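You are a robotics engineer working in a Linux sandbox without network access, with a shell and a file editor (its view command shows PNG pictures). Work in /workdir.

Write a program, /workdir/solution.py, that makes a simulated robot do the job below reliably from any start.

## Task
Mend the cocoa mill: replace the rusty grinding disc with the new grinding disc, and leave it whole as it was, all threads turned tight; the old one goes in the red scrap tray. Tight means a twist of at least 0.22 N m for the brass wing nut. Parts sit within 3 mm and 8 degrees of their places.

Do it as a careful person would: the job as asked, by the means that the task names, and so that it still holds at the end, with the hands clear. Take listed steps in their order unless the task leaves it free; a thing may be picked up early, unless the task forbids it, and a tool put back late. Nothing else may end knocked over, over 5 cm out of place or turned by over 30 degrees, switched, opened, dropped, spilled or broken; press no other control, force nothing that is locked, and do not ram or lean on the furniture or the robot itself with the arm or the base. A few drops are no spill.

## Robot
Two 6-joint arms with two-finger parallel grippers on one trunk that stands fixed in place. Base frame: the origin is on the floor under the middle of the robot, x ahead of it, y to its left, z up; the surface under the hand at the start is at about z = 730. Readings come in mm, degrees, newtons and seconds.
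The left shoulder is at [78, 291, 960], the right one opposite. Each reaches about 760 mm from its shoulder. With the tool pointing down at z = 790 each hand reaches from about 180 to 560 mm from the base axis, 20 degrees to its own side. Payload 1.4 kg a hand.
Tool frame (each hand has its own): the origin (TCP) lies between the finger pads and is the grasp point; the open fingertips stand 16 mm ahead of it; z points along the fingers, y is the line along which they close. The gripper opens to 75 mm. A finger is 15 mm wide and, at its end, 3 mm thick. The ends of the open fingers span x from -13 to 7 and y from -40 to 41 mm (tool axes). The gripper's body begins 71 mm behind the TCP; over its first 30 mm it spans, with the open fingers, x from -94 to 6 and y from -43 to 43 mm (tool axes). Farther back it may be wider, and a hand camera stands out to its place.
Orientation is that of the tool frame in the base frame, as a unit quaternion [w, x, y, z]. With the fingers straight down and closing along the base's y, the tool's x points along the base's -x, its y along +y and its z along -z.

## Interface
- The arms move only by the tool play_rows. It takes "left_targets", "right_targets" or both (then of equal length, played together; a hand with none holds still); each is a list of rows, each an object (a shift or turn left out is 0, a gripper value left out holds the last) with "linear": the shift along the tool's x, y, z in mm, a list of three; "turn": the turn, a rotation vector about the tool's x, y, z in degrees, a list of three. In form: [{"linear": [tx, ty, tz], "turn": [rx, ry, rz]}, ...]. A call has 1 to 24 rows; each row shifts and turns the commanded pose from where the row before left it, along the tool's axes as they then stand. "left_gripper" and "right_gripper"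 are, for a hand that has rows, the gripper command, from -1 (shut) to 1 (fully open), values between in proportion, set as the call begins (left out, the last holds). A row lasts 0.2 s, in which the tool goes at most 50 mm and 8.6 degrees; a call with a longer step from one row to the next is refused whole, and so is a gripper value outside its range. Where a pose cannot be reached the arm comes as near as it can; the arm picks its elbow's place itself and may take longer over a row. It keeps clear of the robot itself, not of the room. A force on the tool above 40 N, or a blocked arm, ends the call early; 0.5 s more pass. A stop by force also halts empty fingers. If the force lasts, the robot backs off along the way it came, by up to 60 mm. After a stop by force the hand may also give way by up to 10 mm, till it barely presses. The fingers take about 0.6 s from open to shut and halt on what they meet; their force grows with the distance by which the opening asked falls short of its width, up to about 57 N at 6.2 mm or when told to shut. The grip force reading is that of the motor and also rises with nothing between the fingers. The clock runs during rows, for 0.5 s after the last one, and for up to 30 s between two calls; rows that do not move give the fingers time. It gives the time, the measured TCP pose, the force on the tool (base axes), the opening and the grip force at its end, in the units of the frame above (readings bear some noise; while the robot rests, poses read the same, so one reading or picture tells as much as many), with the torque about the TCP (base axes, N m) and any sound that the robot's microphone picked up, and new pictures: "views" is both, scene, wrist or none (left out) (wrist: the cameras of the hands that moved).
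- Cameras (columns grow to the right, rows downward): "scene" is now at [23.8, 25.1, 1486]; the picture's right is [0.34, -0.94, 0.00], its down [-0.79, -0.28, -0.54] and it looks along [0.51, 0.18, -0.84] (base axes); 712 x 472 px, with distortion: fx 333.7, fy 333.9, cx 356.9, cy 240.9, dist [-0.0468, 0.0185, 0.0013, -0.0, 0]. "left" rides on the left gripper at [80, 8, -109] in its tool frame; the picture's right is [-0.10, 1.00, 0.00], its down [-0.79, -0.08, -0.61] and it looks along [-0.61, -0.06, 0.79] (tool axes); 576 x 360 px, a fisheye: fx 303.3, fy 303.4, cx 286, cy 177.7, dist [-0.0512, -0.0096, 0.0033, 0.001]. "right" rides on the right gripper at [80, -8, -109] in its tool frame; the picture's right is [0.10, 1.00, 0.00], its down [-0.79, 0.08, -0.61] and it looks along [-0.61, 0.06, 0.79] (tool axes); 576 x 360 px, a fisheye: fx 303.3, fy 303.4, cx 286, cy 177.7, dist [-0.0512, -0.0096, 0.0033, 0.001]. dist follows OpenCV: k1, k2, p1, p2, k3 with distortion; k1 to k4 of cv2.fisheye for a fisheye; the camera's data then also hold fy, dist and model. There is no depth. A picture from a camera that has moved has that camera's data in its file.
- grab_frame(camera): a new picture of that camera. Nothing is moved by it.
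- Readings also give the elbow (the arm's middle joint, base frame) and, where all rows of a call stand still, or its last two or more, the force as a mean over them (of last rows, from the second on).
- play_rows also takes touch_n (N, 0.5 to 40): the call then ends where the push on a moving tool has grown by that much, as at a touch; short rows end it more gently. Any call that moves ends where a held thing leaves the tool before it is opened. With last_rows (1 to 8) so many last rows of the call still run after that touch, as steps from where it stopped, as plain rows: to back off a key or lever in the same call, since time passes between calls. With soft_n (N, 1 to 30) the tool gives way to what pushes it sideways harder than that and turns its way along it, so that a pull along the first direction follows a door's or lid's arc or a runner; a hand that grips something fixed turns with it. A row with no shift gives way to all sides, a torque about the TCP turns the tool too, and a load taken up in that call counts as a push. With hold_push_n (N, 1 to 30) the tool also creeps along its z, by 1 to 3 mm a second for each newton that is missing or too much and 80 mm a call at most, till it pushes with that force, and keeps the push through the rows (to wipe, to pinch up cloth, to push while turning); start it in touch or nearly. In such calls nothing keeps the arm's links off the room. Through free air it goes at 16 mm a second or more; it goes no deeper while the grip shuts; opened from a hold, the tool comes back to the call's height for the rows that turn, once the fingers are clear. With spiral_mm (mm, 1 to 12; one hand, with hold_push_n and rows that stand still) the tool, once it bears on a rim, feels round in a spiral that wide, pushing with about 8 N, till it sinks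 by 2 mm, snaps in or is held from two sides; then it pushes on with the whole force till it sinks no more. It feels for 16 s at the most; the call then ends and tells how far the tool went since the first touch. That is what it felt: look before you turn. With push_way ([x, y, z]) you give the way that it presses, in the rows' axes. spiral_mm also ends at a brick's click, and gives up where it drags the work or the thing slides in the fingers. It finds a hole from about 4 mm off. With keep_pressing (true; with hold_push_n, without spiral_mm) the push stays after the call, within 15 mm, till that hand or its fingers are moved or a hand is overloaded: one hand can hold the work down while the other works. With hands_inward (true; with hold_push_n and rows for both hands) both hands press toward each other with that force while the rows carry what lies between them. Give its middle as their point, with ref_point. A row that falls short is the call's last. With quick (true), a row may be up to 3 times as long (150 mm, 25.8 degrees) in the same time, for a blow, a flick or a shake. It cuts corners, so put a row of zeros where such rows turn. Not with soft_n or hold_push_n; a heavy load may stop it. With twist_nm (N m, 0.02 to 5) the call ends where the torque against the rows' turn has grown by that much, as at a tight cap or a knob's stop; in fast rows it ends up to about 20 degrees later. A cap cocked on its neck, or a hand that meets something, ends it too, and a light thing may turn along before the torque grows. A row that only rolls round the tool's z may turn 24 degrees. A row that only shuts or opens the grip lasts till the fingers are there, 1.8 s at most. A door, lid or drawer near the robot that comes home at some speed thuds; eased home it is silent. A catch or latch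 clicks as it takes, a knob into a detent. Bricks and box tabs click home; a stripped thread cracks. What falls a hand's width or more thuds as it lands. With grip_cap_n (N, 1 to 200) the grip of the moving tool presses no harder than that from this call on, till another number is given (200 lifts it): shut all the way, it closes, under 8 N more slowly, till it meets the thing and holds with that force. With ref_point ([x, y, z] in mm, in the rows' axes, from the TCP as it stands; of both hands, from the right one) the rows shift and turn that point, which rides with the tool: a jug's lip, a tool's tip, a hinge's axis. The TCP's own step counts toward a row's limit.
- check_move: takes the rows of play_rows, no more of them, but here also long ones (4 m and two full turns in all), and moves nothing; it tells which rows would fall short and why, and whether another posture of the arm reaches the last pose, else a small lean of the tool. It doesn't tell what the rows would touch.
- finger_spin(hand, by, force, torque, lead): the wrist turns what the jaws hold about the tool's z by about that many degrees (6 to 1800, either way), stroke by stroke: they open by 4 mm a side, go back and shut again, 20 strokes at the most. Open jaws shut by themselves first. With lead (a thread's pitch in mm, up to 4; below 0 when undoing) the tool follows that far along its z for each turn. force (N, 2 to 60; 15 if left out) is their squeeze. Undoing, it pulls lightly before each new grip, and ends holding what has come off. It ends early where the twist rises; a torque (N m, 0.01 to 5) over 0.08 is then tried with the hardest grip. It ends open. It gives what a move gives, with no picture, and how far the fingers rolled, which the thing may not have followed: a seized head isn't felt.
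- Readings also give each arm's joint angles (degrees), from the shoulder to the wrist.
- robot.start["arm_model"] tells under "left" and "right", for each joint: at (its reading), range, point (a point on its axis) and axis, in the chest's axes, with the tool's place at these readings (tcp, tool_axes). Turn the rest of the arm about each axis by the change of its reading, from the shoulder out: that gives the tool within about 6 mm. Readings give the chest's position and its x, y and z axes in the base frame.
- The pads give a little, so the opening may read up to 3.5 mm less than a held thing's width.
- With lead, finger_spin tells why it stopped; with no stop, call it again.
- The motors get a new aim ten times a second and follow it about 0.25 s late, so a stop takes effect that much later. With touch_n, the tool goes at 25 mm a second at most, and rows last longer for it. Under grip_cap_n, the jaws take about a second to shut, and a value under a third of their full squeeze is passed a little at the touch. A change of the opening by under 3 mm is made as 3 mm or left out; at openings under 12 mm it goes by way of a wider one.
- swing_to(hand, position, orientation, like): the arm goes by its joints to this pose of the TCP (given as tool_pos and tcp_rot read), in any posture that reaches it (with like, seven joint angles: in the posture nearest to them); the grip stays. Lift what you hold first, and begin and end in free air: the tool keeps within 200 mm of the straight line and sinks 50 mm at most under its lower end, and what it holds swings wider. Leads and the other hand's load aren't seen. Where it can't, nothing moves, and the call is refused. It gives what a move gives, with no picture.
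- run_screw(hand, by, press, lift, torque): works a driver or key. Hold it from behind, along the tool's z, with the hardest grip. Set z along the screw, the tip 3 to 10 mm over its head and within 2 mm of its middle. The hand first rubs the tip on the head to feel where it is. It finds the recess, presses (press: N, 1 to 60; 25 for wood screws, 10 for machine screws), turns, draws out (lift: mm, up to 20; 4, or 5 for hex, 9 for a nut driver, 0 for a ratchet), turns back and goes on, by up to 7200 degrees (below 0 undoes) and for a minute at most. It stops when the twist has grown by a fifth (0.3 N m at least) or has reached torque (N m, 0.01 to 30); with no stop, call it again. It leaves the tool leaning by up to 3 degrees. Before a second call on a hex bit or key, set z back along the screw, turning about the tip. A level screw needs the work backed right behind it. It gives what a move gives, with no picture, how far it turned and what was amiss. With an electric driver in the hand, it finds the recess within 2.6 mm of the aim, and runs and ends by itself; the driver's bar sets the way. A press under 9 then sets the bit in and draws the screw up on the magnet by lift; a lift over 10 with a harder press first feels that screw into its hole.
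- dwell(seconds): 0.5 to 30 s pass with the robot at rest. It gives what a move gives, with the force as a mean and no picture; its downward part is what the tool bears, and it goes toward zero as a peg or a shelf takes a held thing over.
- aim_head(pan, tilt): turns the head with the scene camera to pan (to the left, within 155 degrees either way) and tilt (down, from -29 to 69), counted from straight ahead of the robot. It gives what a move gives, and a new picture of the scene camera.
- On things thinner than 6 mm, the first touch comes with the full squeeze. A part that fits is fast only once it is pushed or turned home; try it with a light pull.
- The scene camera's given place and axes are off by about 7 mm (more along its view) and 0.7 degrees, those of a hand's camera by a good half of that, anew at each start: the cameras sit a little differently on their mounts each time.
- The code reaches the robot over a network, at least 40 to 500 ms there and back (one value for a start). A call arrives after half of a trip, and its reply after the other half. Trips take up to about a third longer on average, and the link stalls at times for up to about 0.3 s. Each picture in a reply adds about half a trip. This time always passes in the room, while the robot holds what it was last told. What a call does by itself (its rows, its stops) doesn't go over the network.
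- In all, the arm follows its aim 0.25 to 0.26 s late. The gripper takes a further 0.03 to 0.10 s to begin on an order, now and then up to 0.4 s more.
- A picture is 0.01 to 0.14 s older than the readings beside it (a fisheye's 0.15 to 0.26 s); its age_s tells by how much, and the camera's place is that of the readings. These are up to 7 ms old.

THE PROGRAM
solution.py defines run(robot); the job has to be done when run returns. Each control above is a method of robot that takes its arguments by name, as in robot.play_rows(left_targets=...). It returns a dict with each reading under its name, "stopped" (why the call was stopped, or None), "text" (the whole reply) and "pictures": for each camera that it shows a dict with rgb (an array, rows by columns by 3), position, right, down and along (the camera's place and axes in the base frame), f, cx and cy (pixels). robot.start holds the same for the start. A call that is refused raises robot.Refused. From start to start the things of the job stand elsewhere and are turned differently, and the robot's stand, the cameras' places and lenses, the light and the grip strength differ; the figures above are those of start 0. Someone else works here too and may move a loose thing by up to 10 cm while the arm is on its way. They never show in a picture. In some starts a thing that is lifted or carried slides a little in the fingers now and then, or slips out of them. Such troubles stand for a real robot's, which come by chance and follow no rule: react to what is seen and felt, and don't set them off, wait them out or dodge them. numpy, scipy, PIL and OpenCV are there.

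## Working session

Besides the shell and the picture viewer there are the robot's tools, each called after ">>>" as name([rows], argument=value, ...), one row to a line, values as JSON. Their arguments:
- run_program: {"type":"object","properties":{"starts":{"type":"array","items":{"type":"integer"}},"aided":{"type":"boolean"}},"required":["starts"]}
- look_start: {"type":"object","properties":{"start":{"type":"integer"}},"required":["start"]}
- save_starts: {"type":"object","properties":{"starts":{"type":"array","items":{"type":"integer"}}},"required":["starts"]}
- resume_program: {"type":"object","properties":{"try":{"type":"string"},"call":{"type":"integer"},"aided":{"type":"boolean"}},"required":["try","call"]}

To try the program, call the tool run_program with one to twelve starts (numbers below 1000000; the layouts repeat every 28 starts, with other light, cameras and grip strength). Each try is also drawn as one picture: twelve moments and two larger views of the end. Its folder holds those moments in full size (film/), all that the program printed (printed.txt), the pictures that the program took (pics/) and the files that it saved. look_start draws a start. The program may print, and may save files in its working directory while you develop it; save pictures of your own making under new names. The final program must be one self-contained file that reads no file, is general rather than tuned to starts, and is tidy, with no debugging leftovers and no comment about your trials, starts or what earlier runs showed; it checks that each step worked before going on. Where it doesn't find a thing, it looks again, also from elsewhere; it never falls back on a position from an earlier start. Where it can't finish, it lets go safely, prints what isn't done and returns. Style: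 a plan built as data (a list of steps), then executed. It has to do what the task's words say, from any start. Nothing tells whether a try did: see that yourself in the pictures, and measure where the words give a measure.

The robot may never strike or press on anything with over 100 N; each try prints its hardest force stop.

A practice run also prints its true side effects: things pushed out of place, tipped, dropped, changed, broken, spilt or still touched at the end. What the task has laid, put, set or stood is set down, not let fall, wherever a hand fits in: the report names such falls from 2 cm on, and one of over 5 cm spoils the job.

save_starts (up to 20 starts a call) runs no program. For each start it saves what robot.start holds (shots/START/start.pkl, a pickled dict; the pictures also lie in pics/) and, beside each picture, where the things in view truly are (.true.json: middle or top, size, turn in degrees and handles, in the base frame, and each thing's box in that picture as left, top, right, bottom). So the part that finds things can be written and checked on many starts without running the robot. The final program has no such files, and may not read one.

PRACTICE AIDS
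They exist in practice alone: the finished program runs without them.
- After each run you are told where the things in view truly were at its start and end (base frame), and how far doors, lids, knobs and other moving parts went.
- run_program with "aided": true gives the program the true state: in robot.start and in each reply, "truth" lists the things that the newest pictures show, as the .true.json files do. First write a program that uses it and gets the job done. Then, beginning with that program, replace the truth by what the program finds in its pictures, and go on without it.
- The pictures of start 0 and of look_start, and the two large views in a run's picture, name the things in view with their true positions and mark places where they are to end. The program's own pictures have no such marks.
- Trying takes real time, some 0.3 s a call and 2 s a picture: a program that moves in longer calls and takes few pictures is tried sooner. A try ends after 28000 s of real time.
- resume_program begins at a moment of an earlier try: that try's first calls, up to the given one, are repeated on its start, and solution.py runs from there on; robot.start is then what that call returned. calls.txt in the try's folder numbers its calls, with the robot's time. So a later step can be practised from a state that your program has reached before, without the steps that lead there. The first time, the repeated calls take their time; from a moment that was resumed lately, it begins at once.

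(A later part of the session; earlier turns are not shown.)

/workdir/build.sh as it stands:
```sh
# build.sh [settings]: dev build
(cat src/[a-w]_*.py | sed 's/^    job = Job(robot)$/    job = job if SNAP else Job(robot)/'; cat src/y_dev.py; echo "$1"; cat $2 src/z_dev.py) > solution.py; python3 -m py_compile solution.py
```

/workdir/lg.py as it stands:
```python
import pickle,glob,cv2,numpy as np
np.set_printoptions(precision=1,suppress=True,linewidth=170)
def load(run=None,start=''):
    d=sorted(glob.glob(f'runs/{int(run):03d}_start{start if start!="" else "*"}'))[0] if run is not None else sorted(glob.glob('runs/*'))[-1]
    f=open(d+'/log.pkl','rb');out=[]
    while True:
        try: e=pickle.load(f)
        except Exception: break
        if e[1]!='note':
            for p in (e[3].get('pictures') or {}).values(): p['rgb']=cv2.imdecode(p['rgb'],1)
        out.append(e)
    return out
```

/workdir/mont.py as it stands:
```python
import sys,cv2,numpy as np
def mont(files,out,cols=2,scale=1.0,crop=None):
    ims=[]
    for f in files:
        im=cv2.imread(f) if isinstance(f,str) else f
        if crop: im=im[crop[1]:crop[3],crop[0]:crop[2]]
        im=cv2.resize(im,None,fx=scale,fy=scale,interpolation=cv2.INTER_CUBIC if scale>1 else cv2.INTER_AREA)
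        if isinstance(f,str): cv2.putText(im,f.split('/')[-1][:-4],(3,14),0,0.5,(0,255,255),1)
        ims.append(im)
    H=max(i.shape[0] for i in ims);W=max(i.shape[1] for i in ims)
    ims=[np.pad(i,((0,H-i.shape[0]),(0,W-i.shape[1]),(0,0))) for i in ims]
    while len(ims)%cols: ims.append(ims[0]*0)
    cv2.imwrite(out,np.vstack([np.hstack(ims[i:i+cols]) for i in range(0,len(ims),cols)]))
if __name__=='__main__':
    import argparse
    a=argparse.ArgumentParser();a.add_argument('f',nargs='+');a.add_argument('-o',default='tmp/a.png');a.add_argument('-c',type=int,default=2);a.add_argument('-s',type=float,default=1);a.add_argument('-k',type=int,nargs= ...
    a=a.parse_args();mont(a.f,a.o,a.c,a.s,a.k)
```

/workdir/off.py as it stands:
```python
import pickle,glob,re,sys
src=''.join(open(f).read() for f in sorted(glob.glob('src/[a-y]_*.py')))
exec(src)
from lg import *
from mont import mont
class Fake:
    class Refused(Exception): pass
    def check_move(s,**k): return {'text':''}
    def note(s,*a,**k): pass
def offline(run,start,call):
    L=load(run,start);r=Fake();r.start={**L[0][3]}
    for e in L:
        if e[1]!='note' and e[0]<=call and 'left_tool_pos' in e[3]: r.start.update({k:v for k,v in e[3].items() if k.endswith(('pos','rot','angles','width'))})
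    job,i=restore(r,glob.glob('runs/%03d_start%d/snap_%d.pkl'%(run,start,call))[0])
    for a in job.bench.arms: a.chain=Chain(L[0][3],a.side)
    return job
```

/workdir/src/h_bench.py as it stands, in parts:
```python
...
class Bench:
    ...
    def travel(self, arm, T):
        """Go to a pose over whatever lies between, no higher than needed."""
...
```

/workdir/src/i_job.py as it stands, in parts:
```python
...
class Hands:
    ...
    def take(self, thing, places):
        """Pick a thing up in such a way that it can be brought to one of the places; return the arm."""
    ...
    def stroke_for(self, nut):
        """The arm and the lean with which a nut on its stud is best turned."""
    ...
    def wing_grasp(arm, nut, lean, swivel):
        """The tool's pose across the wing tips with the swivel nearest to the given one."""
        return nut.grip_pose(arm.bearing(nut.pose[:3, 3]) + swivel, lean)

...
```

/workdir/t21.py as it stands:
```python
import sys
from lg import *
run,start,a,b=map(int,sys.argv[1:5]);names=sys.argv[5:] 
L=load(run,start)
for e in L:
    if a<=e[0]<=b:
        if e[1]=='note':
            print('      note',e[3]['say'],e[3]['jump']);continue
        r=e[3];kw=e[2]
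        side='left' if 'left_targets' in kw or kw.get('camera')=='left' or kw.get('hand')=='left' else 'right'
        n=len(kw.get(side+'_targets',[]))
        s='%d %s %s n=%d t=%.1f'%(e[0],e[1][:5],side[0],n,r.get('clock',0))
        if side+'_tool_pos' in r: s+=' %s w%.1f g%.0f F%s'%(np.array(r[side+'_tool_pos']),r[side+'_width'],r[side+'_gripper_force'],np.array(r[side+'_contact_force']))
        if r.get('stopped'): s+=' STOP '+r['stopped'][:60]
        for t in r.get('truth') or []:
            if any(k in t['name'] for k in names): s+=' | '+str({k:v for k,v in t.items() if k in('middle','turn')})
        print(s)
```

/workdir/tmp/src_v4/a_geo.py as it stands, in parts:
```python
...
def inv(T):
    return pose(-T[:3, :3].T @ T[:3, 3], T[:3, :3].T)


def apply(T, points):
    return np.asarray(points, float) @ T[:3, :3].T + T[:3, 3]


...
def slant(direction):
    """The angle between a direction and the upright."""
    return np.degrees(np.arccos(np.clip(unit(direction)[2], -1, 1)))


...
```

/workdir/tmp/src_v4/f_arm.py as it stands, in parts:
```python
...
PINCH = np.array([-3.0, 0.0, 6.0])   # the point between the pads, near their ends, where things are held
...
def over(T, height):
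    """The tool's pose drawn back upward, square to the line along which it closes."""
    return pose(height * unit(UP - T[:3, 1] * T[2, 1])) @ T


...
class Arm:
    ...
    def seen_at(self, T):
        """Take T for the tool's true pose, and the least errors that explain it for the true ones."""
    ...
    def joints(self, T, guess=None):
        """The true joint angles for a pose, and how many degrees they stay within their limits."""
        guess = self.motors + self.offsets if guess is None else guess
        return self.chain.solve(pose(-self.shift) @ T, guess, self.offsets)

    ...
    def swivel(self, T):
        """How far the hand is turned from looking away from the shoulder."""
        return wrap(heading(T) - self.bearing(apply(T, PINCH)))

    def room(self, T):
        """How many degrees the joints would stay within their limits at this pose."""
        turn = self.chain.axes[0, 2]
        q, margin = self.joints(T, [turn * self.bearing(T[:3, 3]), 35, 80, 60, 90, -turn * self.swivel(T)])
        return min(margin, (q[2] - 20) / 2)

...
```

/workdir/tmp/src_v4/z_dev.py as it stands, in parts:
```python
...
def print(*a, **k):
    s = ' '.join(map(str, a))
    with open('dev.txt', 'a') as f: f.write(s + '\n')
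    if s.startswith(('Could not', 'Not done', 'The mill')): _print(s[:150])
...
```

```bash
cd /workdir && cat src/a_geo.py src/b_cam.py src/c_shape.py src/d_fit.py
```

```text
import copy
import itertools

import numpy as np
import cv2
from scipy import ndimage
from scipy.spatial import ConvexHull
from scipy.spatial.transform import Rotation

UP = np.array([0.0, 0.0, 1.0])


def rot(vector):
    """Rotation matrix of a rotation vector in degrees."""
    return cv2.Rodrigues(np.radians(np.asarray(vector, float)))[0]


def rotvec(matrix):
    """Rotation vector in degrees of a rotation matrix."""
    return Rotation.from_matrix(matrix).as_rotvec(degrees=True)


def pose(position=(0, 0, 0), turn=None):
    T = np.eye(4)
    T[:3, 3] = position
    if turn is not None:
        T[:3, :3] = turn if np.ndim(turn) == 2 else rot(turn)
    return T


def inv(T):
    return pose(-T[:3, :3].T @ T[:3, 3], T[:3, :3].T)


def apply(T, points):
    return np.asarray(points, float) @ T[:3, :3].T + T[:3, 3]


def unit(v):
    return v / np.maximum(np.linalg.norm(v, axis=-1, keepdims=True), 1e-9)


def bend(a, b):
    """The least turn that carries one direction into another."""
    axis = np.cross(a, b)
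    return rot(unit(axis) * np.degrees(np.arctan2(np.linalg.norm(axis), np.dot(a, b))))


def slant(direction):
    """The angle between a direction and the upright."""
    return np.degrees(np.arccos(np.clip(unit(direction)[2], -1, 1)))


def wrap(angle, period=360.0):
    return (angle + period / 2) % period - period / 2


class Chain:
    """An arm's kinematics in the base frame."""

    USED = [0, 1, 3, 4, 5, 6]

    def __init__(self, start, side):
        model = start["arm_model"][side]
        chest = pose(start["chest position"], np.array(start["chest axes"]).T)
        self.zero = np.array(model["at"])[self.USED]
        self.limits = np.array(model["range"])[self.USED]
        self.points = apply(chest, model["point"])[self.USED]
        self.axes = unit((np.array(model["axis"]) @ chest[:3, :3].T)[self.USED])
        axes = Rotation.from_matrix(np.array(model["tool_axes"]).T).as_matrix()
        self.tool = chest @ pose(model["tcp"], axes)
        self.base = self.points[0]

    def forward(self, q):
        """The tool's pose, and each joint's axis and a point on it."""
        T, points, axes = np.eye(4), [], []
        for point, axis, turn in zip(self.points, self.axes, q - self.zero):
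            points.append(apply(T, point))
            axes.append(T[:3, :3] @ axis)
            R = rot(axis * turn)
            T = T @ pose(point - R @ point, R)
        return T @ self.tool, np.array(points), np.array(axes)

    def gap(self, T, q):
        """What the tool lacks of a pose at these joint angles, and how each joint moves the tool."""
        now, points, axes = self.forward(q)
        return (np.r_[T[:3, 3] - now[:3, 3], 3 * rotvec(T[:3, :3] @ now[:3, :3].T)],
                np.vstack([np.radians(np.cross(axes, now[:3, 3] - points).T), 3 * axes.T]))

    def solve(self, T, q, offsets=0.0):
        """Joint angles for a pose, from a guess, and how many degrees they stay within their limits."""
        q = np.array(q, float)
        for _ in range(40):
            miss, J = self.gap(T, q)
            if np.abs(miss).max() < 0.05:
                return q, np.minimum(q - offsets - self.limits[:, 0], self.limits[:, 1] - q + offsets).min()
            step = np.linalg.solve(J.T @ J + 0.01 * np.eye(6), J.T @ miss)
            q += step * min(1, 25 / np.abs(step).max())
            q[2] = max(q[2], 15)
        return q, -20 - np.linalg.norm(miss)


class Lens:
    """Projection of a camera: x to the picture's right, y down, z along the view."""

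    def __init__(self, picture):
        self.focal = np.array([picture["f"], picture.get("fy", picture["f"])])
        self.centre = np.array([picture["cx"], picture["cy"]])
        self.dist = np.r_[np.asarray(picture.get("dist", []), float), np.zeros(5)]
        self.fisheye = picture.get("model") == "fisheye"
        self.height, self.width = picture["rgb"].shape[:2]
        self._rays = None

    def project(self, P):
        k = self.dist
        if self.fisheye:
            r = np.maximum(np.hypot(P[..., 0], P[..., 1]), 1e-9)
            t = np.minimum(np.arctan2(r, P[..., 2]), 1.5)
            t2 = t * t
            scale = t * (1 + t2 * (k[0] + t2 * (k[1] + t2 * (k[2] + t2 * k[3])))) / r
            return P[..., :2] * scale[..., None] * self.focal + self.centre
        xy = np.clip(P[..., :2] / np.maximum(P[..., 2:], 1e-6), -2, 2)
        x, y = xy[..., 0], xy[..., 1]
        r2 = x * x + y * y
        g = 1 + r2 * (k[0] + r2 * (k[1] + r2 * k[4]))
        u = x * g + 2 * k[2] * x * y + k[3] * (r2 + 2 * x * x)
        v = y * g + k[2] * (r2 + 2 * y * y) + 2 * k[3] * x * y
        return np.stack([u, v], -1) * self.focal + self.centre

    def ray(self, pixels):
        goal = (np.asarray(pixels, float) - self.centre) / self.focal
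        guess = goal.copy()
        for _ in range(8):
            if self.fisheye:
                t = np.maximum(np.linalg.norm(guess, axis=-1, keepdims=True), 1e-9)
                P = np.concatenate([guess * np.sin(t) / t, np.cos(t)], -1)
            else:
                P = np.concatenate([guess, np.ones_like(guess[..., :1])], -1)
            guess += goal - (self.project(P) - self.centre) / self.focal
        return unit(P)

    def rays(self):
        if self._rays is None:
            self._rays = self.ray(np.dstack(np.meshgrid(np.arange(self.width), np.arange(self.height))))
        return self._rays

    def shows(self, pixels, margin=2):
        return ((pixels[..., 0] >= margin) & (pixels[..., 0] <= self.width - 1 - margin)
                & (pixels[..., 1] >= margin) & (pixels[..., 1] <= self.height - 1 - margin))


def camera_pose(picture):
    axes = np.array([picture["right"], picture["down"], picture["along"]], float).T
    return pose(picture["position"], Rotation.from_matrix(axes).as_matrix())


# How each material looks against steel: lightness where it is sure, log(red / green), log(green / blue).
TINT = {"table": (0, -0.27, 0.07), "steel": (0, 0.0, 0.0), "wood": (0, 0.32, 0.45), "brass": (0, 0.2, 0.9),
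        "rust": (0, 0.5, 0.25), "red": (0, 0.95, 0.0), "finger": (-1.5, 0.0, 0.0)}


class Solid:
    """A convex piece of a thing, with points along its edges."""

    def __init__(self, corners, material, bores=(), traced=True):
        corners = np.asarray(corners, float)
        hull = ConvexHull(corners)
        self.corners = corners[hull.vertices]
        self.tint = np.array(TINT[material])
        self.planes = np.unique(hull.equations.round(5), axis=0)
        self.middle = (corners.min(0) + corners.max(0)) / 2
        self.radius = np.linalg.norm(corners - self.middle, axis=1).max()
        rows = []
        for i, face in enumerate(hull.simplices if traced else []):
            for k, j in enumerate(hull.neighbors[i]):
                a, b = hull.equations[i, :3], hull.equations[j, :3]
                if j > i and a @ b < 0.9999:
                    p, q = corners[np.delete(face, k)]
                    rows += self._along(p, q, a, b, a @ b < 0.75)
        for ring in bores:
            for p, q in zip(ring, np.roll(ring, 1, 0)):
                rows += self._along(p, q, UP, UP, True)
        self.edges = np.array(rows).reshape(-1, 13)

    @staticmethod
    def _along(p, q, a, b, sharp):
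        n = int(np.ceil(np.linalg.norm(q - p) / 2.5))
        return [np.r_[p + (q - p) * (i + 0.5) / n, (q - p) / n, a, b, sharp] for i in range(n)]

    def entry(self, eye, rays):
        """How far each ray goes before it enters the piece; infinity if it misses."""
        depth = np.full(len(rays), np.inf)
        to = self.middle - eye
        along = rays @ to
        near = np.flatnonzero(to @ to - along * np.abs(along) < self.radius ** 2)
        rate = rays[near] @ self.planes[:, :3].T
        t = -(self.planes[:, :3] @ eye + self.planes[:, 3]) / np.where(np.abs(rate) < 1e-9, 1e-9, rate)
        enter = np.where(rate < 0, t, -np.inf).max(1)
        hit = (enter < np.where(rate >= 0, t, np.inf).min(1)) & (enter > 0)
        depth[near[hit]] = enter[hit]
        return depth


def ring(radius, z, y=0.0, sides=36):
    a = np.arange(sides) * 2 * np.pi / sides
    return np.c_[radius * np.cos(a), y + radius * np.sin(a), np.full(sides, z)]


def lathe(profile, material, y=0.0, sides=36, **more):
    return Solid(np.vstack([ring(r, z, y, sides) for r, z in profile]), material, **more)


def box(xs, ys, zs, material, **more):
    return Solid([(x, y, z) for x in xs for y in ys for z in zs], material, **more)


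def cast(scene, rays):
    """Depth, tint and number of the first body on each ray from the camera; a scene lists (solids, pose)."""
    depth = np.full(len(rays), np.inf)
    tint = np.tile(TINT["table"], (len(rays), 1))
    body = np.full(len(rays), -1)
    for number, (solids, T) in enumerate(scene):
        eye, turned = inv(T)[:3, 3], rays @ T[:3, :3]
        for solid in solids:
            d = solid.entry(eye, turned)
            first = d < depth
            depth[first], tint[first], body[first] = d[first], solid.tint, number
    return depth, tint, body


class Outline:
    """The edges of a body that a camera would see."""

    def __init__(self, lens, solids, T, others=()):
        edges = np.vstack([s.edges for s in solids])
        sight = inv(T)[:3, 3] - edges[:, :3]
        front_a, front_b = (sight * edges[:, 6:9]).sum(1) > 0, (sight * edges[:, 9:12]).sum(1) > 0
        edges = edges[(front_a != front_b) | (front_a & front_b & (edges[:, 12] > 0))]
        P = apply(T, edges[:, :3])
        pixels = lens.project(P)
        step = lens.project(P + edges[:, 3:6] @ T[:3, :3].T * 0.1) - pixels
        normals = unit(step[:, ::-1] * [1, -1])
        scene = [(solids, T), *others]
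        seen = lens.shows(pixels, 3) & (cast(scene, unit(P))[0] > np.linalg.norm(P, axis=1) - 0.6)
        seen = np.flatnonzero(seen)
        before, behind = (cast(scene, lens.ray(pixels[seen] + s * normals[seen]))[1] for s in (-1.5, 1.5))
        dark = np.array([before[:, 0], behind[:, 0]]) < 0
        clear = dark.sum(0) == (solids[0].tint[0] < 0)
        seen, self.contrast = seen[clear], (behind - before)[clear]
        self.points, self.pixels, self.normals = edges[seen, :3], pixels[seen], normals[seen]
        self.weights = np.minimum(np.linalg.norm(step[seen], axis=1) * 10 / 4, 1)

    def __len__(self):
        return len(self.points)


class Photo:
    """A picture, made ready for finding edges."""

    def __init__(self, picture, lens):
        self.lens = lens
        self.rgb = cv2.GaussianBlur(picture["rgb"].astype(np.float32), (0, 0), 0.7)
        log = np.log(self.rgb + 10)
        light = np.log(self.rgb.mean(2) + 10)
        self.tint = np.dstack([log[..., 0] - log[..., 1], log[..., 1] - log[..., 2]])
        self.features = np.dstack([light, cv2.GaussianBlur(self.tint, (0, 0), 0.6)])
        self._slopes = {}

    def slopes(self, blur):
        if blur not in self._slopes:
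            smooth = cv2.GaussianBlur(self.features, (0, 0), blur) * (1 + blur / 2) if blur else self.features
            self._slopes[blur] = [cv2.Sobel(smooth, -1, *d) / 8 for d in ((1, 0), (0, 1))]
        return self._slopes[blur]

    @staticmethod
    def sample(image, pixels):
        return cv2.remap(image, pixels.astype(np.float32), None, cv2.INTER_LINEAR)

    def evidence(self, outline, pixels, blur=0):
        """From 0 to 1, how much each of the pixels (edge points by trials) looks like its edge."""
        gx, gy = (self.sample(g, pixels) for g in self.slopes(blur))
        nx, ny = (outline.normals[:, k, None, None].astype(np.float32) for k in (0, 1))
        across, along = gx * nx + gy * ny, gy * nx - gx * ny
        way = unit(outline.contrast).astype(np.float32)[:, None]
        light = np.abs(across[..., 0])
        tinted = 1.2 * (across * way).sum(-1) + 0.35 * light
        plain = 0.8 * light + 0.5 * np.hypot(across[..., 1], across[..., 2])
        e = np.where(np.linalg.norm(outline.contrast, axis=1)[:, None] > 0.2, tinted, plain)
        e = np.maximum(e - 0.5 * np.sqrt((along * along).sum(-1)), 0)
        return e / (e + 0.04)

    def score(self, outline):
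        if len(outline) < 8:
            return 0.0
        return float(np.average(self.evidence(outline, outline.pixels[:, None])[:, 0], weights=outline.weights))

    def match(self, outline, reach):
        """For each edge point the offset to the best edge nearby, and the trust in it."""
        offsets = np.arange(-2 * reach - 2, 2 * reach + 2.1, 0.5)
        pixels = outline.pixels[:, None] + offsets[:, None] * outline.normals[:, None]
        e = self.evidence(outline, pixels)
        line = self.sample(self.rgb, pixels) ** 0.75
        steep = np.zeros_like(e)
        steep[:, 2:-2] = np.linalg.norm(line[:, 4:] - line[:, :-4], axis=-1)
        peak = (steep >= np.roll(steep, 1, 1)) & (steep > np.roll(steep, -1, 1))
        peak[:, :3] = peak[:, -3:] = False
        best = np.argmax(peak * e * np.exp(-0.5 * (offsets / reach) ** 2), 1).clip(1, len(offsets) - 2)
        i = np.arange(len(best))
        a, b, c = (steep[i, best + k] for k in (-1, 0, 1))
        fine = 0.25 * (a - c) / np.minimum(a - 2 * b + c, -1e-6)
        return offsets[best] + fine.clip(-0.5, 0.5), (peak * e)[i, best] ** 2 * outline.weights


def doubt(T, shift, turn):
    """The ways in which a pose may be off: columns of (shift, turn about the camera), one sigma each.

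    shift (mm) and turn (degrees) are given along and about the axes of the frame T."""
    shifts = T[:3, :3] * shift
    turns = T[:3, :3] * np.radians(turn)
    return np.block([[shifts, np.cross(T[:3, 3], turns.T).T], [np.zeros((3, 3)), turns]])


def nudged(T, twist):
    """The pose after a screw motion."""
    v, w = twist[:3], twist[3:]
    wv = np.cross(w, v)
    return pose(v + wv / 2 + np.cross(w, wv) / 6, np.degrees(w)) @ T


def pixel_rates(lens, P, ways):
    """How the pixels of the points move with each of the ways: points by 2 by ways."""
    motion = ways[:3].T[None] + np.cross(ways[3:].T[None], P[:, None])
    return ((lens.project(P[:, None] + 0.01 * motion) - lens.project(P)[:, None]) * 100).transpose(0, 2, 1)


class Fit:
    """The pose of a body in the camera's frame, drawn onto the edges of a photo."""

    def __init__(self, photo, solids, guess, ways, others=(), z=None, reaches=(4, 3, 2, 1.5, 1.2, 1.2)):
        z = np.zeros(ways.shape[1]) if z is None else z.copy()
        self.score, self.length, self.pose, self.z = 0.0, 0.0, guess, z
        for reach in reaches:
            T = nudged(guess, ways @ z)
            outline = Outline(photo.lens, solids, T, others)
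            if len(outline) < 12:
                return
            offset, trust = photo.match(outline, reach)
            J = np.einsum("ni,nik->nk", outline.normals, pixel_rates(photo.lens, apply(T, outline.points), ways))
            step = np.zeros(len(z))
            for _ in range(5):
                w = 2 * trust / (1 + ((offset - J @ step) / (0.7 * reach)) ** 2) ** 2 / max(1, reach / 2)
                H = (J.T * w) @ J + np.eye(len(z))
                step = np.linalg.solve(H, (J.T * w) @ offset - z)
            z += step
        self.pose = nudged(guess, ways @ z)
        self.outline = Outline(photo.lens, solids, self.pose, others)
        self.score, self.length = photo.score(self.outline), self.outline.weights.sum()
        self.covariance = np.linalg.inv(H)

    @property
    def merit(self):
        return self.score - 0.002 * self.z @ self.z


def search(photo, solids, guess, ways, others=(), tries=4):
    """The best fit within three sigmas of the guess."""
    outline = Outline(photo.lens, solids, guess, others)
    if len(outline) < 12:
        return Fit(photo, solids, guess, ways, others)
    J = pixel_rates(photo.lens, apply(guess, outline.points), ways)
    across = np.einsum("ni,nik->nk", outline.normals, J)
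    power, modes = np.linalg.eigh((across.T * outline.weights) @ across / outline.weights.sum())
    spread, modes = np.sqrt(np.maximum(power[::-1], 0)), modes[:, ::-1]
    pitch = 1.5
    while np.prod(2 * np.floor(3 * spread / pitch) + 1) > 6000:
        pitch *= 1.1
    axes = [np.arange(-np.floor(3 * s / pitch), np.floor(3 * s / pitch) + 1) * pitch / max(s, 1e-6) for s in spread]
    grid = np.stack(np.meshgrid(*axes), -1).reshape(-1, len(axes))
    grid = grid[(grid ** 2).sum(1) <= 11] @ modes.T
    blur = float(np.clip(round(pitch * 0.8), 1, 4))
    merit = np.concatenate([
        outline.weights @ photo.evidence(outline, outline.pixels[:, None] + (J @ part.T).transpose(0, 2, 1), blur)
        for part in np.array_split(grid, 1 + len(grid) // 500)])
    merit = merit / outline.weights.sum() - 0.002 * (grid ** 2).sum(1)
    fits = []
    while len(fits) < tries and merit.max() > -1:
        z = grid[merit.argmax()]
        fits.append(Fit(photo, solids, guess, ways, others, z))
        merit[np.linalg.norm((grid - z) @ modes * spread, axis=1) < 2.1 * pitch] = -2
    return max(fits, key=lambda fit: fit.merit)
```

```bash
cd /workdir && cat src/e_models.py src/g_view.py src/y_dev.py src/z_dev.py
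```

```text
# The parts, each in its own frame: millimetres, z up, the origin in the middle of its foot.
TABLE_Z = 730.0
STUD_Y, STUD_TOP, POST_TOP, BAR_TOP, STONE_TOP, SPINDLE_TOP, TRAY_FLOOR = 64.0, 97.0, 66.0, 89.0, 46.0, 60.0, 4.0
PLATE, HUB = 5.5, 30.0   # a disc's thickness, and the width of its hub


def wing(side):
    a = np.arange(16) * np.pi / 8
    edge = [(7, 3), (7, 11), *zip(15.2 + 6.1 * np.cos(a), 17 + 6.1 * np.sin(a))]
    return Solid([(x, side * y, z) for x in (-2.1, 2.1) for y, z in edge], "brass")


def disc_of(material):
    return [lathe([(45, 0), (45, PLATE)], material, sides=72), lathe([(HUB / 2, PLATE), (HUB / 2, 24)], material)]


def squares(sections, material, rounding=0.0):
    """A solid through squares, each given by its half width and height."""
    arc = np.radians([0, 30, 60, 90])
    return Solid([(a * (half - rounding * (1 - np.cos(t))), b * (half - rounding * (1 - np.sin(t))), z)
                  for half, z in sections for a in (1, -1) for b in (1, -1) for t in arc], material)


NUT = [lathe([(9, 0), (9, 11)], "brass", bores=[ring(4.2, 11, sides=16)]), wing(1), wing(-1)]
TRAY_SHELL = [squares([(61, 0), (62, 21)], "red", rounding=8)]
TRAY = [box((-61, 61), (-61, 61), (0, TRAY_FLOOR), "red")] + [
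    box(*sides, (0, 21), "red") for wall in ((59, 62), (-62, -59)) for sides in ((wall, (-58, 58)), ((-58, 58), wall))]
BRIDGE = [box((-11, 11), (-75, 75), (11, 23), "steel", bores=[ring(4.5, 23, y, 16) for y in (STUD_Y, -STUD_Y)]),
          lathe([(11.4, 35.3), (11.4, 46)], "steel"),
          lathe([(7, 23), (7, 35.3)], "steel", sides=12, traced=False)]
MILL = [box((-59.7, 59.7), (-75, 75), (0, 14), "wood"),
        lathe([(28, 14), (47, 39.8), (45, 45.4)], "steel", sides=72),
        squares([(6, 45), (6, 57.3), (3.6, SPINDLE_TOP - 0.5)], "steel"),
        Solid(np.vstack([ring(r, x, sides=24)[:, ::-1] + 21.3 * UP for r, x in ((10.8, 40), (19.3, 84))]), "steel")]
for _y in (STUD_Y, -STUD_Y):
    BRIDGE += [lathe([(9.5, 0), (9.5, 11)], "steel", _y)]
    MILL += [box((-12, 12), np.sign(_y) * np.array([75, 98]), (0, 1.6), "steel"),
             box((-8.5, 8.5), np.sign(_y) * np.array([40, 60]), (26, 38.4), "steel"),
             lathe([(9.4, 23), (9.4, POST_TOP)], "steel", _y),
             lathe([(3.9, POST_TOP), (3.9, STUD_TOP - 1), (3.1, STUD_TOP)], "steel", _y, sides=24)]


def fingers(width):
    """The gripper in the tool's frame."""
    sections = [(14.6, 5.7, -6.3, 0.1, 2.8), (-9.5, 4.9, -24.5, 0.0, 7.5),
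                (-41.0, 6.1, -62.1, 4.4, 19.1), (-57.0, 6.1, -90.0, 4.4, 25.0)]
    solids = []
    for side in (1, -1):
        cuts = [[(x, side * (width / 2 + y), z)
                 for x, y in ((front, inner), (back, inner), (front, outer), (back, min(outer, 8)))]
                for z, front, back, inner, outer in sections]
        solids += [Solid(cuts[k] + cuts[k + 1], "finger", traced=k < 2) for k in range(3)]
    return solids + [box((-94, 7), (-60, 60), (-120, -57), "finger", traced=False)]


def placed(solids, T):
    """Copies of the solids, moved by T."""
    out = [copy.copy(solid) for solid in solids]
    for s in out:
        normals = s.planes[:, :3] @ T[:3, :3].T
        s.planes = np.c_[normals, s.planes[:, 3] - normals @ T[:3, 3]]
        s.middle, s.corners = apply(T, s.middle), apply(T, s.corners)
        turned = s.edges[:, 3:12].reshape(-1, 3) @ T[:3, :3].T
        s.edges = np.c_[apply(T, s.edges[:, :3]), turned.reshape(-1, 9), s.edges[:, 12]]
    return out


CELL = 3.0
GRID = np.dstack(np.meshgrid(np.arange(60, 780, CELL), np.arange(-560, 560, CELL), indexing="ij"))
TINTS = np.array([tint for name, tint in TINT.items() if name != "finger"])


def cells(points):
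    """The rows and columns of the top view in which the points lie."""
    index = np.round((points[..., :2] - GRID[0, 0]) / CELL).astype(int).clip(0, np.array(GRID.shape[:2]) - 1)
    return index[..., 0], index[..., 1]


def on_table(xy, height=0.0):
    return np.concatenate([xy, np.full((*np.shape(xy)[:-1], 1), TABLE_Z + height)], -1)


def balanced(tint, on_top):
    """Tints against steel, by the table's colour, which prevails among those that on_top marks."""
    known = tint[on_top]
    table = np.median(known[known[:, 0] <= np.percentile(known[:, 0], 30)], 0)
    for _ in range(3):
        apart = np.linalg.norm(known - table, axis=1)
        table = known[apart <= max(0.1, apart.min())].mean(0)
    return tint - table + TINT["table"][1:]


def likeness(tint):
    """The share that each of the materials has in explaining each tint."""
    like = np.exp(-np.linalg.norm(tint[..., None, :] - TINTS[:, 1:], axis=-1) / 0.05)
    return (like / like.sum(-1, keepdims=True)).astype(np.float32)


class View:
    """A picture, with what is known of where it was taken from: world carries the base frame into the camera's."""

    def __init__(self, picture, lens, world, ways, hand=()):
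        self.photo, self.lens = Photo(picture, lens), lens
        self.world, self.ways, self.hand = world, ways, list(hand)

    def scene(self, things):
        return self.hand + [(thing.solids, self.world @ thing.pose) for thing in things]

    def fit(self, solids, T, shift=0.0, turn=0.0, among=()):
        """The best fit of a body near the pose T; it may be off by shift and turn, along and about its own axes."""
        own = doubt(self.world @ T, shift, turn)
        ways = np.hstack([self.ways, own[:, np.abs(own).any(0)]])
        return search(self.photo, solids, self.world @ T, ways, self.scene(among))

    def accept(self, fit):
        """Correct the view by a fit and return the body's pose."""
        self.world = nudged(self.world, self.ways @ fit.z[:6])
        left, modes = np.linalg.eigh(fit.covariance[:6, :6])
        self.ways = self.ways @ modes * np.sqrt(np.clip(4 * left, 0, 1))
        return inv(self.world) @ fit.pose

    def top(self, height=0.0, among=()):
        """The picture's tints as from above, against steel, and where neither the hand nor a known thing hides them."""
        P = apply(self.world, on_table(GRID, height))
        pixels = self.lens.project(P)
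        shown = self.lens.shows(pixels) & (unit(P)[..., 2] > 0.55) & (inv(self.world)[2, 3] - TABLE_Z
                                                                       > 0.35 * np.linalg.norm(P, axis=-1))
        shown[shown] = cast(self.scene(among), unit(P[shown]))[2] < 0
        return balanced(self.photo.sample(self.photo.features, pixels)[..., 1:], shown), shown

    def candidates(self, solids, poses, radius, among=(), count=3):
        """Shift each of the poses over the table, by up to radius, to where the body's colours fit best."""
        height = min(np.ptp(apply(poses[0], np.vstack([s.corners for s in solids]))[:, 2]) / 2, 14)
        tint, shown = self.top(height, among)
        like = likeness(tint) * shown[..., None]
        size = max(np.linalg.norm(s.corners, axis=1).max() for s in solids) + 20
        steps = np.arange(-int(size / CELL), int(size / CELL) + 1) * CELL
        patch = np.dstack(np.meshgrid(steps, steps, indexing="ij"))
        found = []
        for T in poses:
            rays = unit(apply(self.world, on_table(patch + T[:2, 3], height))).reshape(-1, 3)
            _, seen, body = cast([(solids, self.world @ T)], rays)
            seen, body = seen.reshape(*patch.shape[:2], 3), (body == 0).reshape(patch.shape[:2])
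            rim = ndimage.binary_dilation(body, iterations=3) & ~ndimage.binary_dilation(body)
            score = 0
            for k, material in enumerate(TINTS):
                weight = 0.65 * (body & (seen == material).all(-1)) / body.sum() if k else 0.35 * rim / rim.sum()
                if weight.any():
                    score = score + cv2.filter2D(like[..., k], -1, weight, borderType=cv2.BORDER_CONSTANT)
            score = score * (np.linalg.norm(GRID - T[:2, 3], axis=-1) < radius)
            for _ in range(2):
                best = np.unravel_index(score.argmax(), score.shape)
                found.append((score[best], pose((*GRID[best], T[2, 3]), T[:3, :3])))
                score[np.linalg.norm(GRID - GRID[best], axis=-1) < 30] = 0
        return sorted(found, key=lambda item: -item[0])[:count]


class Traces:
    """Where a view shows the colour of a missing thing, though something else should be there."""

    def __init__(self, view, thing, among, bare, top):
        self.view, self.thing, self.among, self.top = view, thing, among, top
        self.table = []  #dev
        lens, camera = view.lens, inv(view.world)
        shape = (lens.height, lens.width)
        depth, tint, body = (a.reshape(shape + a.shape[1:]) for a in cast(view.scene(among), lens.rays().reshape(-1, 3)))
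        self.eye, self.rays = camera[:3, 3], lens.rays() @ camera[:3, :3].T
        self.depth = np.minimum(depth, (self.eye[2] - TABLE_Z) / np.maximum(-self.rays[..., 2], 0.01))
        self.points = self.eye + self.rays * self.depth[..., None]
        shown = (self.rays[..., 2] < -0.3) & (view.photo.rgb.max(2) > 14) & ~ndimage.binary_dilation(
            tint[..., 0] < 0, iterations=4)
        like = likeness(balanced(view.photo.features[..., 1:], shown & (body < 0)))
        expected = (like * (tint[..., None, :] == TINTS).all(-1)).sum(-1)
        gain = like[..., (TINTS == thing.solids[0].tint).all(1).argmax()] - expected
        plain = (body >= 0) | bare[cells(self.points)]
        self.gain = (np.where(plain | (gain < 0), gain, 0.15 * gain) * shown).astype(np.float32)

    def blobs(self, near, radius, count):
        """The pixels in the middle of the strongest traces within radius of a point."""
        sigma = self.view.lens.focal[0] * self.thing.size / 3 / np.linalg.norm(on_table(near[:2]) - self.eye)
        strength = cv2.GaussianBlur(np.maximum(self.gain, 0), (0, 0), sigma)
        strength *= np.linalg.norm(self.points[..., :2] - near[:2], axis=-1) < radius
        rows, columns = np.nonzero((strength == ndimage.maximum_filter(strength, int(3 * sigma))) & (strength > 0.03))
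        return [(rows[k], columns[k]) for k in np.argsort(-strength[rows, columns])[:count]]

    def landings(self, R, ray):
        """Poses with the thing's middle on a ray: where it first meets something, and where it meets the table."""
        points = (self.thing.points[::2] - self.thing.middle) @ R.T
        heights = TABLE_Z - points[:, 2].min() + np.arange(0, 100, 3)
        middles = self.eye + np.outer((heights - self.eye[2]) / min(ray[2], -0.1), ray)
        moved = middles[:, None] + points
        blocked = np.flatnonzero((self.top[cells(moved)] > moved[..., 2] + 3).any(1))
        first = blocked.max(initial=0)
        return [pose(middles[k] - R @ self.thing.middle, R) for k in {0, first * (first > 2)}]

    def cover(self, T, slack=0):
        """The traces that the thing covers at a pose, if shifted by up to slack pixels: their sum, share and shift."""
        lens, seen = self.view.lens, self.view.world @ T
        mask = np.zeros(self.gain.shape, np.uint8)
        for solid in self.thing.solids:
            corners = np.round(4 * lens.project(apply(seen, solid.corners))).astype(np.int32)
            cv2.fillConvexPoly(mask, cv2.convexHull(corners), 1, shift=2)
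        x, y, w, h = cv2.boundingRect(mask)
        if w * h == 0:
            return 0.0, 0.0, np.zeros(2)
        left, top = max(x - slack, 0), max(y - slack, 0)
        window = np.s_[top:y + h + slack, left:x + w + slack]
        in_sight = self.depth[window] > np.linalg.norm(apply(seen, self.thing.middle)) - self.thing.size / 2
        sums = cv2.matchTemplate(self.gain[window] * in_sight, mask[y:y + h, x:x + w].astype(np.float32), cv2.TM_CCORR)
        _, best, _, place = cv2.minMaxLoc(sums)
        return best, best / mask.sum(), np.add(place, (left - x, top - y))

    def explain(self, pixels, guesses):
        """The fit that best explains the traces at the pixels, trying every attitude and the guessed poses."""
        view, thing, tried = self.view, self.thing, []
        for pixel, R in itertools.product(pixels, thing.attitudes()):
            slack = int(view.lens.focal[0] * thing.size / self.depth[pixel])
            for T in self.landings(R, self.rays[pixel]):
                total, _, shift = self.cover(T, slack)
                tried.append((total, R, T[2, 3], shift + pixel[::-1]))
        tried.sort(key=lambda item: -item[0])
        upright, others = ([item for item in tried if (item[1][2, 2] > 0.1) == up] for up in (True, False))
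        for _, R, z, pixel in upright[:9] + others[:12]:
            ray = inv(view.world)[:3, :3] @ view.lens.ray(pixel)
            guesses = [*guesses, min(self.landings(R, ray), key=lambda T: abs(T[2, 3] - z))]
        fits = thing.plausible(view, [thing.fit_askew(view, T, 2, self.among) for T in guesses])
        if not fits:
            return None
        covers = [self.cover(inv(view.world) @ fit.pose) for fit in fits]
        most = max(1, *(total for total, _, _ in covers))
        self.table = sorted([(fit.score + 0.5 * c[0] / most, fit.score, c[0], c[1], inv(view.world) @ fit.pose) for fit, c in zip(fits, covers)], key=lambda r: -r[0])  #dev
        fit, (_, share, _) = max(zip(fits, covers), key=lambda item: item[0].score + 0.5 * item[1][0] / most)
        return fit if fit.score + min(0.2, share / 2) > 0.61 else None

import sys as _sys
VERBOSE, STOP, LAST, SNAP = False, False, 99, None
def _state(o):
    return {k:(v.name if isinstance(v,Thing) else v) for k,v in o.__dict__.items() if isinstance(v,(np.ndarray,float,int,bool,str,type(None),Thing)) or k=='idle_twists'}
def snapshot(job,i):
    import pickle
    b=job.bench
    pickle.dump(dict(i=i,bare=b.bare,arms=[_state(a) for a in b.arms],things=[_state(t) for t in b.things]),open('snap_%d.pkl'%b.robot.n,'wb'))
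    print('== step',i,PLAN[i][0],'call',b.robot.n)
def resumed(robot,job):
    return restore(robot,SNAP) if SNAP else (job,0)
def restore(robot,path):
    import pickle,os
    s=pickle.load(open(path,'rb'));now=robot.start
    robot.start=pickle.load(open('/workdir/shots/0/start.pkl','rb'));job=Job(robot);robot.start=now;b=job.bench;b.bare=s['bare']
    robot.n=int(path.split('_')[-1][:-4])
    for t,d in zip(b.things,s['things']): t.__dict__.update({k:v for k,v in d.items() if k in('pose','in_hand','mounted','slack','lost','askew','upturned','width')})
    for a,d in zip(b.arms,s['arms']):
        a.__dict__.update(d);a.holds=[t for t in b.things if t.name==d['holds']][0] if d['holds'] else None
        a.chain=Chain(now,a.side);a.take(now)
        if 'lensdata' in d: a.lens.focal,a.lens.centre,a.lens.dist=d['lensdata'][:2],d['lensdata'][2:4],d['lensdata'][4:];a.lens._rays=None
    return job,s['i']

def freeze(b):
    return dict(bare=np.packbits(b.bare),things=[_state(t) for t in b.things],widths=[a.width for a in b.arms])


import pickle as _pk, traceback as _tb, time as _tm
np.set_printoptions(precision=1, suppress=True, linewidth=170)
class _Log:
    def __init__(s, robot):
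        s._r = robot; s.start = robot.start; s.Refused = robot.Refused
        s._f = open('log.pkl', 'wb'); s.n = 0; s.truth = None; s._put('start', {}, robot.start)
    def _put(s, name, kw, r):
        r = dict(r)
        if r.get('pictures'):
            r['pictures'] = {c: {**p, 'rgb': cv2.imencode('.png', p['rgb'])[1]} for c, p in r['pictures'].items()}
        _pk.dump((s.n, name, kw, r), s._f); s._f.flush()
    def note(s, tag, **kw):
        _pk.dump((s.n, 'note', tag, kw), s._f); s._f.flush()
    def __getattr__(s, name):
        def call(**kw):
            r = getattr(s._r, name)(**kw); s.n += 1; s._put(name, kw, r); s.truth = r.get('truth') or getattr(s, 'truth', None); return r
        return call
_print = print
def print(*a, **k):
    s = ' '.join(map(str, a))
    with open('dev.txt', 'a') as f: f.write(s + '\n')
    if s.startswith(('Could not', 'Not done', 'The mill')): _print(s[:150])
_run = run
def run(robot):
    _run(_Log(robot))
```

```bash
cd /workdir && grep -n "" runs/030_start16/dev.txt | sed -n '/step 7/,/step 8/p' | cut -c1-200; python3 t21.py 30 16 520 560 2>&1 | cut -c1-200; cat t27.py; sh build.sh
```

```text
33:== step 7 screw on the first wing nut call 498
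34: take 505 first wing nut left swivel -2 lean 10 [318.2  -6.8 730. ] 
35:  531 offered [-0.9 64.9 96.6] tilt [ 0.3 -0.2] yaw 54.9 F [ 2.5 -1.9  7.7] Tz -0.08
36:  pull 535 foot 95.3 rise 2.0
37:Could not screw on the first wing nut: a pose is out of reach
38:   at call 541
39:  review scrap tray 0.87
40:  review rusty disc 0.71
41:  review second wing nut 0.76
42:  stop 690 -0.17 stopped in row 11 (left hand): the torque grew by the amount asked; th
43:  twist 0.16 at -35.0
44:  twist 0.32 at -35.8
45:  twist 0.36 at -37.0
46:The first wing nut bears a twist of 0.34 N m.
47:== step 8 screw on the second wing nut call 698
520 grab_ l n=0 t=0.0
      note 0.61/347 held 0.76 [-1.   0.  -0.6]
521 check l n=4 t=0.0
522 play_ l n=20 t=1062.3 [440.4  17.3 886.2] w41.0 g54 F[-6.   3.2 -0.8]
523 grab_ l n=0 t=0.0
      note 0.63/396 held 0.77 [-0.9 -6.   2.9]
524 play_ l n=6 t=1065.1 [442.7  22.9 867.1] w41.0 g54 F[0.1 0.  2.2]
525 grab_ l n=0 t=0.0
      note 0.63/394 held 0.76 [0.4 0.4 0.3]
526 play_ l n=5 t=1067.7 [442.5  22.4 856.4] w41.0 g54 F[ 0.  -0.3  1.6]
527 grab_ l n=0 t=0.0
      note 0.62/404 held 0.76 [ 0.1  0.2 -0.1]
528 play_ l n=11 t=1071.5 [439.7  22.  854.5] w41.0 g54 F[-0.9 -0.1  1.2]
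529 grab_ l n=0 t=0.0
      note 0.63/408 held 0.76 [ 0.  -0.1 -1.1]
530 play_ l n=17 t=1076.5 [439.4  22.5 849.6] w41.0 g54 F[ 2.5 -1.9  7.7]
531 grab_ l n=0 t=0.0
      note 0.62/413 held 0.77 [-0.1  0.2  1. ]
532 play_ l n=24 t=1082.9 [432.6  25.7 849.7] w41.0 g54 F[ 4.9 -5.1  3.6]
533 play_ l n=19 t=1087.4 [436.1  30.7 848.7] w41.0 g54 F[-2.  1. -1.]
534 play_ l n=4 t=1089.0 [434.6  30.5 850.8] w41.0 g54 F[ -5.    3.5 -11. ]
535 grab_ l n=0 t=0.0
      note 0.62/563 held 0.68 [ 2.9  2.4 -2.7]
536 play_ l n=3 t=1091.4 [435.8  29.6 848.3] w41.0 g54 F[ 4.4 -2.6  6.3]
537 play_ l n=2 t=1092.5 [435.4  29.5 848.3] w41.0 g54 F[-1.6  2.4  0.2]
538 play_ l n=4 t=1094.2 [434.7  29.6 846.4] w63.8 g0 F[-6.5  4.7 -0.4]
539 play_ l n=6 t=1096.1 [434.5  29.5 887.7] w63.8 g0 F[ 1.1 -0.4 -2.5]
540 grab_ l n=0 t=0.0
      note 0.60/553 first wing nut 0.72 [-1.   0.2  0.9]
541 play_ l n=2 t=1098.2 [434.3  29.5 888.1] w63.8 g0 F[ 1.5  0.5 -1.8]
542 play_ l n=24 t=1103.8 [319.9 261.3 934.4] w63.8 g0 F[ 3.7 -0.6  0.8]
543 play_ l n=16 t=1107.8 [259.2 394.1 958.6] w63.8 g0 F[2.4 1.3 0.7]
544 swing l n=0 t=1108.7 [256.7 399.5 958. ] w63.8 g0 F[-0.8  0.8  0.7]
545 aim_h r n=0 t=1109.9 [ 256.7 -399.9  956.4] w45.0 g0 F[-2.1  0.1 -0.6]
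546 grab_ r n=0 t=0.0
547 play_ l n=2 t=1112.1 [256.2 400.4 957.9] w63.8 g0 F[-0.4  0.5  1.6]
548 play_ l n=24 t=1117.7 [368.3 155.9 916.3] w63.8 g0 F[-6.3  2.2 -1.4]
549 play_ l n=16 t=1121.8 [438.1  19.1 896.3] w63.8 g0 F[-5.1  4.  -1.3]
550 grab_ l n=0 t=0.0
      note 0.64/332 first wing nut 0.83 [-0.8 -0.9  1.5]
551 play_ l n=5 t=1124.5 [437.6  20.3 861.9] w63.8 g0 F[ 1.1 -0.1  2.1]
552 grab_ l n=0 t=0.0
      note 0.62/400 first wing nut 0.80 [-0.3  0.6  1. ]
553 play_ l n=6 t=1127.2 [438.7  18.8 848.9] w63.8 g0 F[0.  0.  1.2]
554 grab_ l n=0 t=0.0
      note 0.63/399 first wing nut 0.76 [ 0.2 -0.5 -0.7]
555 play_ l n=11 t=1131.0 [438.5  20.1 849.1] w63.8 g0 F[0.  0.7 2.3]
556 grab_ l n=0 t=0.0
      note 0.62/414 first wing nut 0.77 [-0.2  0.1 -0.8]
557 play_ l n=4 t=1133.6 [437.5  20.6 848. ] w41.0 g54 F[ 1.9 -0.8  4.2]
558 play_ l n=2 t=1134.7 [437.2  20.6 848. ] w41.0 g54 F[ 2.2 -0.6  3.3]
559 play_ l n=2 t=1135.8 [437.   20.6 848.1] w41.0 g54 F[ 1.  -0.3  4.3]
560 play_ l n=15 t=1139.6 [434.1  22.4 849.2] w41.0 g54 F[ 3.6 -2.6 -1.4]
from off import *
np.set_printoptions(precision=1,suppress=True,linewidth=170)
run,start,snap,call,side=map(int,sys.argv[1:6])
job=offline(run,start,snap);b=job.bench;L=load(run,start)
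e=[e for e in L if e[0]<=call and e[1]!='note' and 'left_tool_pos' in e[3]][-1]
for arm in b.arms: arm.take(e[3]);arm.goal=arm.pose;arm.aim=arm.read
arm=b.arms[side]
print(arm.pinch,arm.swivel(arm.goal),slant(-arm.goal[:3,2]),arm.motors,arm.room(arm.goal),arm.offsets)
def mv(*poses,**k):
    q=arm.motors
    for T in poses[::3]:
        q,m=arm.chain.solve(T,q);print(apply(T,PINCH),'sw %.0f lean %.0f m %.0f'%(arm.swivel(T),slant(-T[:3,2]),m),q)
arm.move=mv;arm.swing=lambda T:0
top=b.heights(18);im=cv2.applyColorMap(np.clip((top-730)*1.5,0,255).astype(np.uint8),2)[::-1,::-1];cv2.imwrite('tmp/a.png',cv2.resize(im,None,fx=2,fy=2))
b.rest(arm)
```

```bash
cd /workdir && cat off.py && cat > t30.py <<'E'
from off import *
import off
np.set_printoptions(precision=1,suppress=True,linewidth=170)
job=offline(30,16,498);b=job.bench;L=load(30,16)
note=[e for e in L if e[0]==540 and e[1]=='note'][0][3]
for t in b.things: t.pose=note['poses'][t.name]
b.nuts[0].mounted=True
e=[e for e in L if e[0]<=541 and e[1]!='note' and 'left_tool_pos' in e[3]][-1]
for arm in b.arms: arm.take(e[3]);arm.goal=arm.pose;arm.aim=arm.read
arm=b.arms[0];arm.seen_at(inv(note['world'])@arm.mount);arm.goal=arm.pose
print(arm.pinch,arm.swivel(arm.goal),slant(-arm.goal[:3,2]),arm.motors,arm.room(arm.goal),arm.offsets,arm.shift)
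nut=b.nuts[0]
a2,lean=job.hands.stroke_for(nut);print(a2.side,lean)
T=over(job.hands.wing_grasp(a2,nut,lean,0),45);print('goal swivel',a2.swivel(T))
def mv(*poses,**k):
    q=arm.motors+arm.offsets
    for T in poses:
        q,m=arm.joints(T,q);print(apply(T,PINCH),'sw %.0f lean %.0f m %.0f'%(arm.swivel(T),slant(-T[:3,2]),m),q)
arm.move=mv
b.travel(arm,T)
E
python3 t30.py
```

```text
import pickle,glob,re,sys
src=''.join(open(f).read() for f in sorted(glob.glob('src/[a-y]_*.py')))
exec(src)
from lg import *
from mont import mont
class Fake:
    class Refused(Exception): pass
    def check_move(s,**k): return {'text':''}
    def note(s,*a,**k): pass
def offline(run,start,call):
    L=load(run,start);r=Fake();r.start={**L[0][3]}
    for e in L:
        if e[1]!='note' and e[0]<=call and 'left_tool_pos' in e[3]: r.start.update({k:v for k,v in e[3].items() if k.endswith(('pos','rot','angles','width'))})
    job,i=restore(r,glob.glob('runs/%03d_start%d/snap_%d.pkl'%(run,start,call))[0])
    for a in job.bench.arms: a.chain=Chain(L[0][3],a.side)
    return job
[436.2  21.8 881.5] -91.39121292523248 7.708291659174178 [ 37.3  47.6  57.1  75.7  79.1 -85.2] 12.320088504235063 [ 1.   0.2  0.  -0.3  3.2 -4.3] [-0.1 -3.2 -0.3]
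left 10
goal swivel 88.99110636454407
[436.2  21.8 884.6] sw -91 lean 8 m 12 [ 38.3  47.8  56.5  76.1  82.3 -89.6]
[436.2  21.8 884.9] sw -86 lean 7 m 11 [ 38.5  49.1  54.1  77.1  82.9 -83.6]
[436.3  21.8 885. ] sw -80 lean 7 m 10 [ 38.6  50.5  51.6  78.2  83.4 -77.7]
[436.4  21.8 885.1] sw -74 lean 6 m 8 [ 38.7  52.   49.   79.3  84.  -71.8]
[436.4  21.9 885.1] sw -68 lean 5 m 7 [ 38.7  53.5  46.4  80.5  84.6 -66. ]
[436.5  21.9 885. ] sw -63 lean 5 m 6 [ 38.7  55.   43.6  81.7  85.1 -60.2]
[436.5  21.9 885. ] sw -57 lean 4 m 5 [ 38.6  56.6  40.8  83.   85.7 -54.5]
[436.6  21.9 885. ] sw -51 lean 4 m 3 [ 38.5  58.2  37.9  84.3  86.3 -48.8]
[436.7  21.9 884.9] sw -45 lean 3 m 2 [ 38.4  59.8  34.8  85.7  86.8 -43.1]
[436.7  21.9 884.9] sw -39 lean 3 m 1 [ 38.2  61.5  31.6  87.2  87.4 -37.4]
[436.8  21.9 884.8] sw -33 lean 2 m -1 [ 38.   63.3  28.3  88.7  88.  -31.7]
[436.9  21.9 884.8] sw -27 lean 1 m -3 [ 37.8  65.1  24.8  90.4  88.6 -26.1]
[436.9  22.  884.8] sw -22 lean 1 m -5 [ 37.5  67.1  20.8  92.4  89.1 -20.5]
[437.   22.  884.8] sw -16 lean 0 m -23 [ 37.3  70.3  15.   95.5  89.7 -14.9]
[437.   22.  884.8] sw -10 lean 0 m -30 [37.  70.9 15.  96.1 90.3 -9.3]
[437.1  22.  884.8] sw -4 lean 1 m -34 [36.7 71.3 15.  96.4 90.9 -3.7]
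[437.2  22.  885. ] sw 2 lean 1 m -34 [36.4 71.3 15.  96.4 91.5  1.9]
[437.2  22.  885.2] sw 8 lean 2 m -32 [36.1 71.  15.  96.2 92.   7.5]
[437.3  22.  885.4] sw 14 lean 3 m -25 [35.9 70.4 15.  95.7 92.6 13.1]
[437.4  22.1 885.6] sw 19 lean 3 m -6 [35.6 68.2 18.3 93.6 93.2 18.7]
[437.4  22.1 885.8] sw 25 lean 4 m -3 [35.4 65.6 23.5 91.  93.8 24.3]
[437.5  22.1 886. ] sw 31 lean 4 m -1 [35.1 63.6 27.3 89.1 94.3 29.9]
[437.5  22.1 886.3] sw 37 lean 5 m 0 [34.9 61.7 30.8 87.4 94.9 35.5]
[437.6  22.1 886.5] sw 43 lean 5 m 2 [34.7 60.  34.  85.9 95.5 41.2]
[437.7  22.1 886.7] sw 49 lean 6 m 3 [34.6 58.3 37.1 84.4 96.  46.8]
[437.7  22.1 886.9] sw 55 lean 7 m 5 [34.5 56.6 40.1 83.  96.6 52.5]
[437.8  22.1 887.1] sw 60 lean 7 m 6 [34.4 55.  43.  81.7 97.2 58.3]
[437.9  22.2 887.3] sw 66 lean 8 m 7 [34.4 53.4 45.8 80.5 97.7 64. ]
[437.9  22.2 887.6] sw 72 lean 8 m 8 [34.4 51.8 48.5 79.3 98.3 69.8]
[438.   22.2 887.8] sw 78 lean 9 m 10 [34.4 50.4 51.1 78.1 98.9 75.6]
[438.   22.2 888. ] sw 83 lean 9 m 11 [34.5 48.9 53.6 77.  99.4 81.5]
[438.1  22.2 888.2] sw 89 lean 10 m 12 [ 34.7  47.5  56.   76.  100.   87.4]
[438.1  22.2 888.2] sw 89 lean 10 m 12 [ 34.7  47.5  56.   76.  100.   87.4]
```

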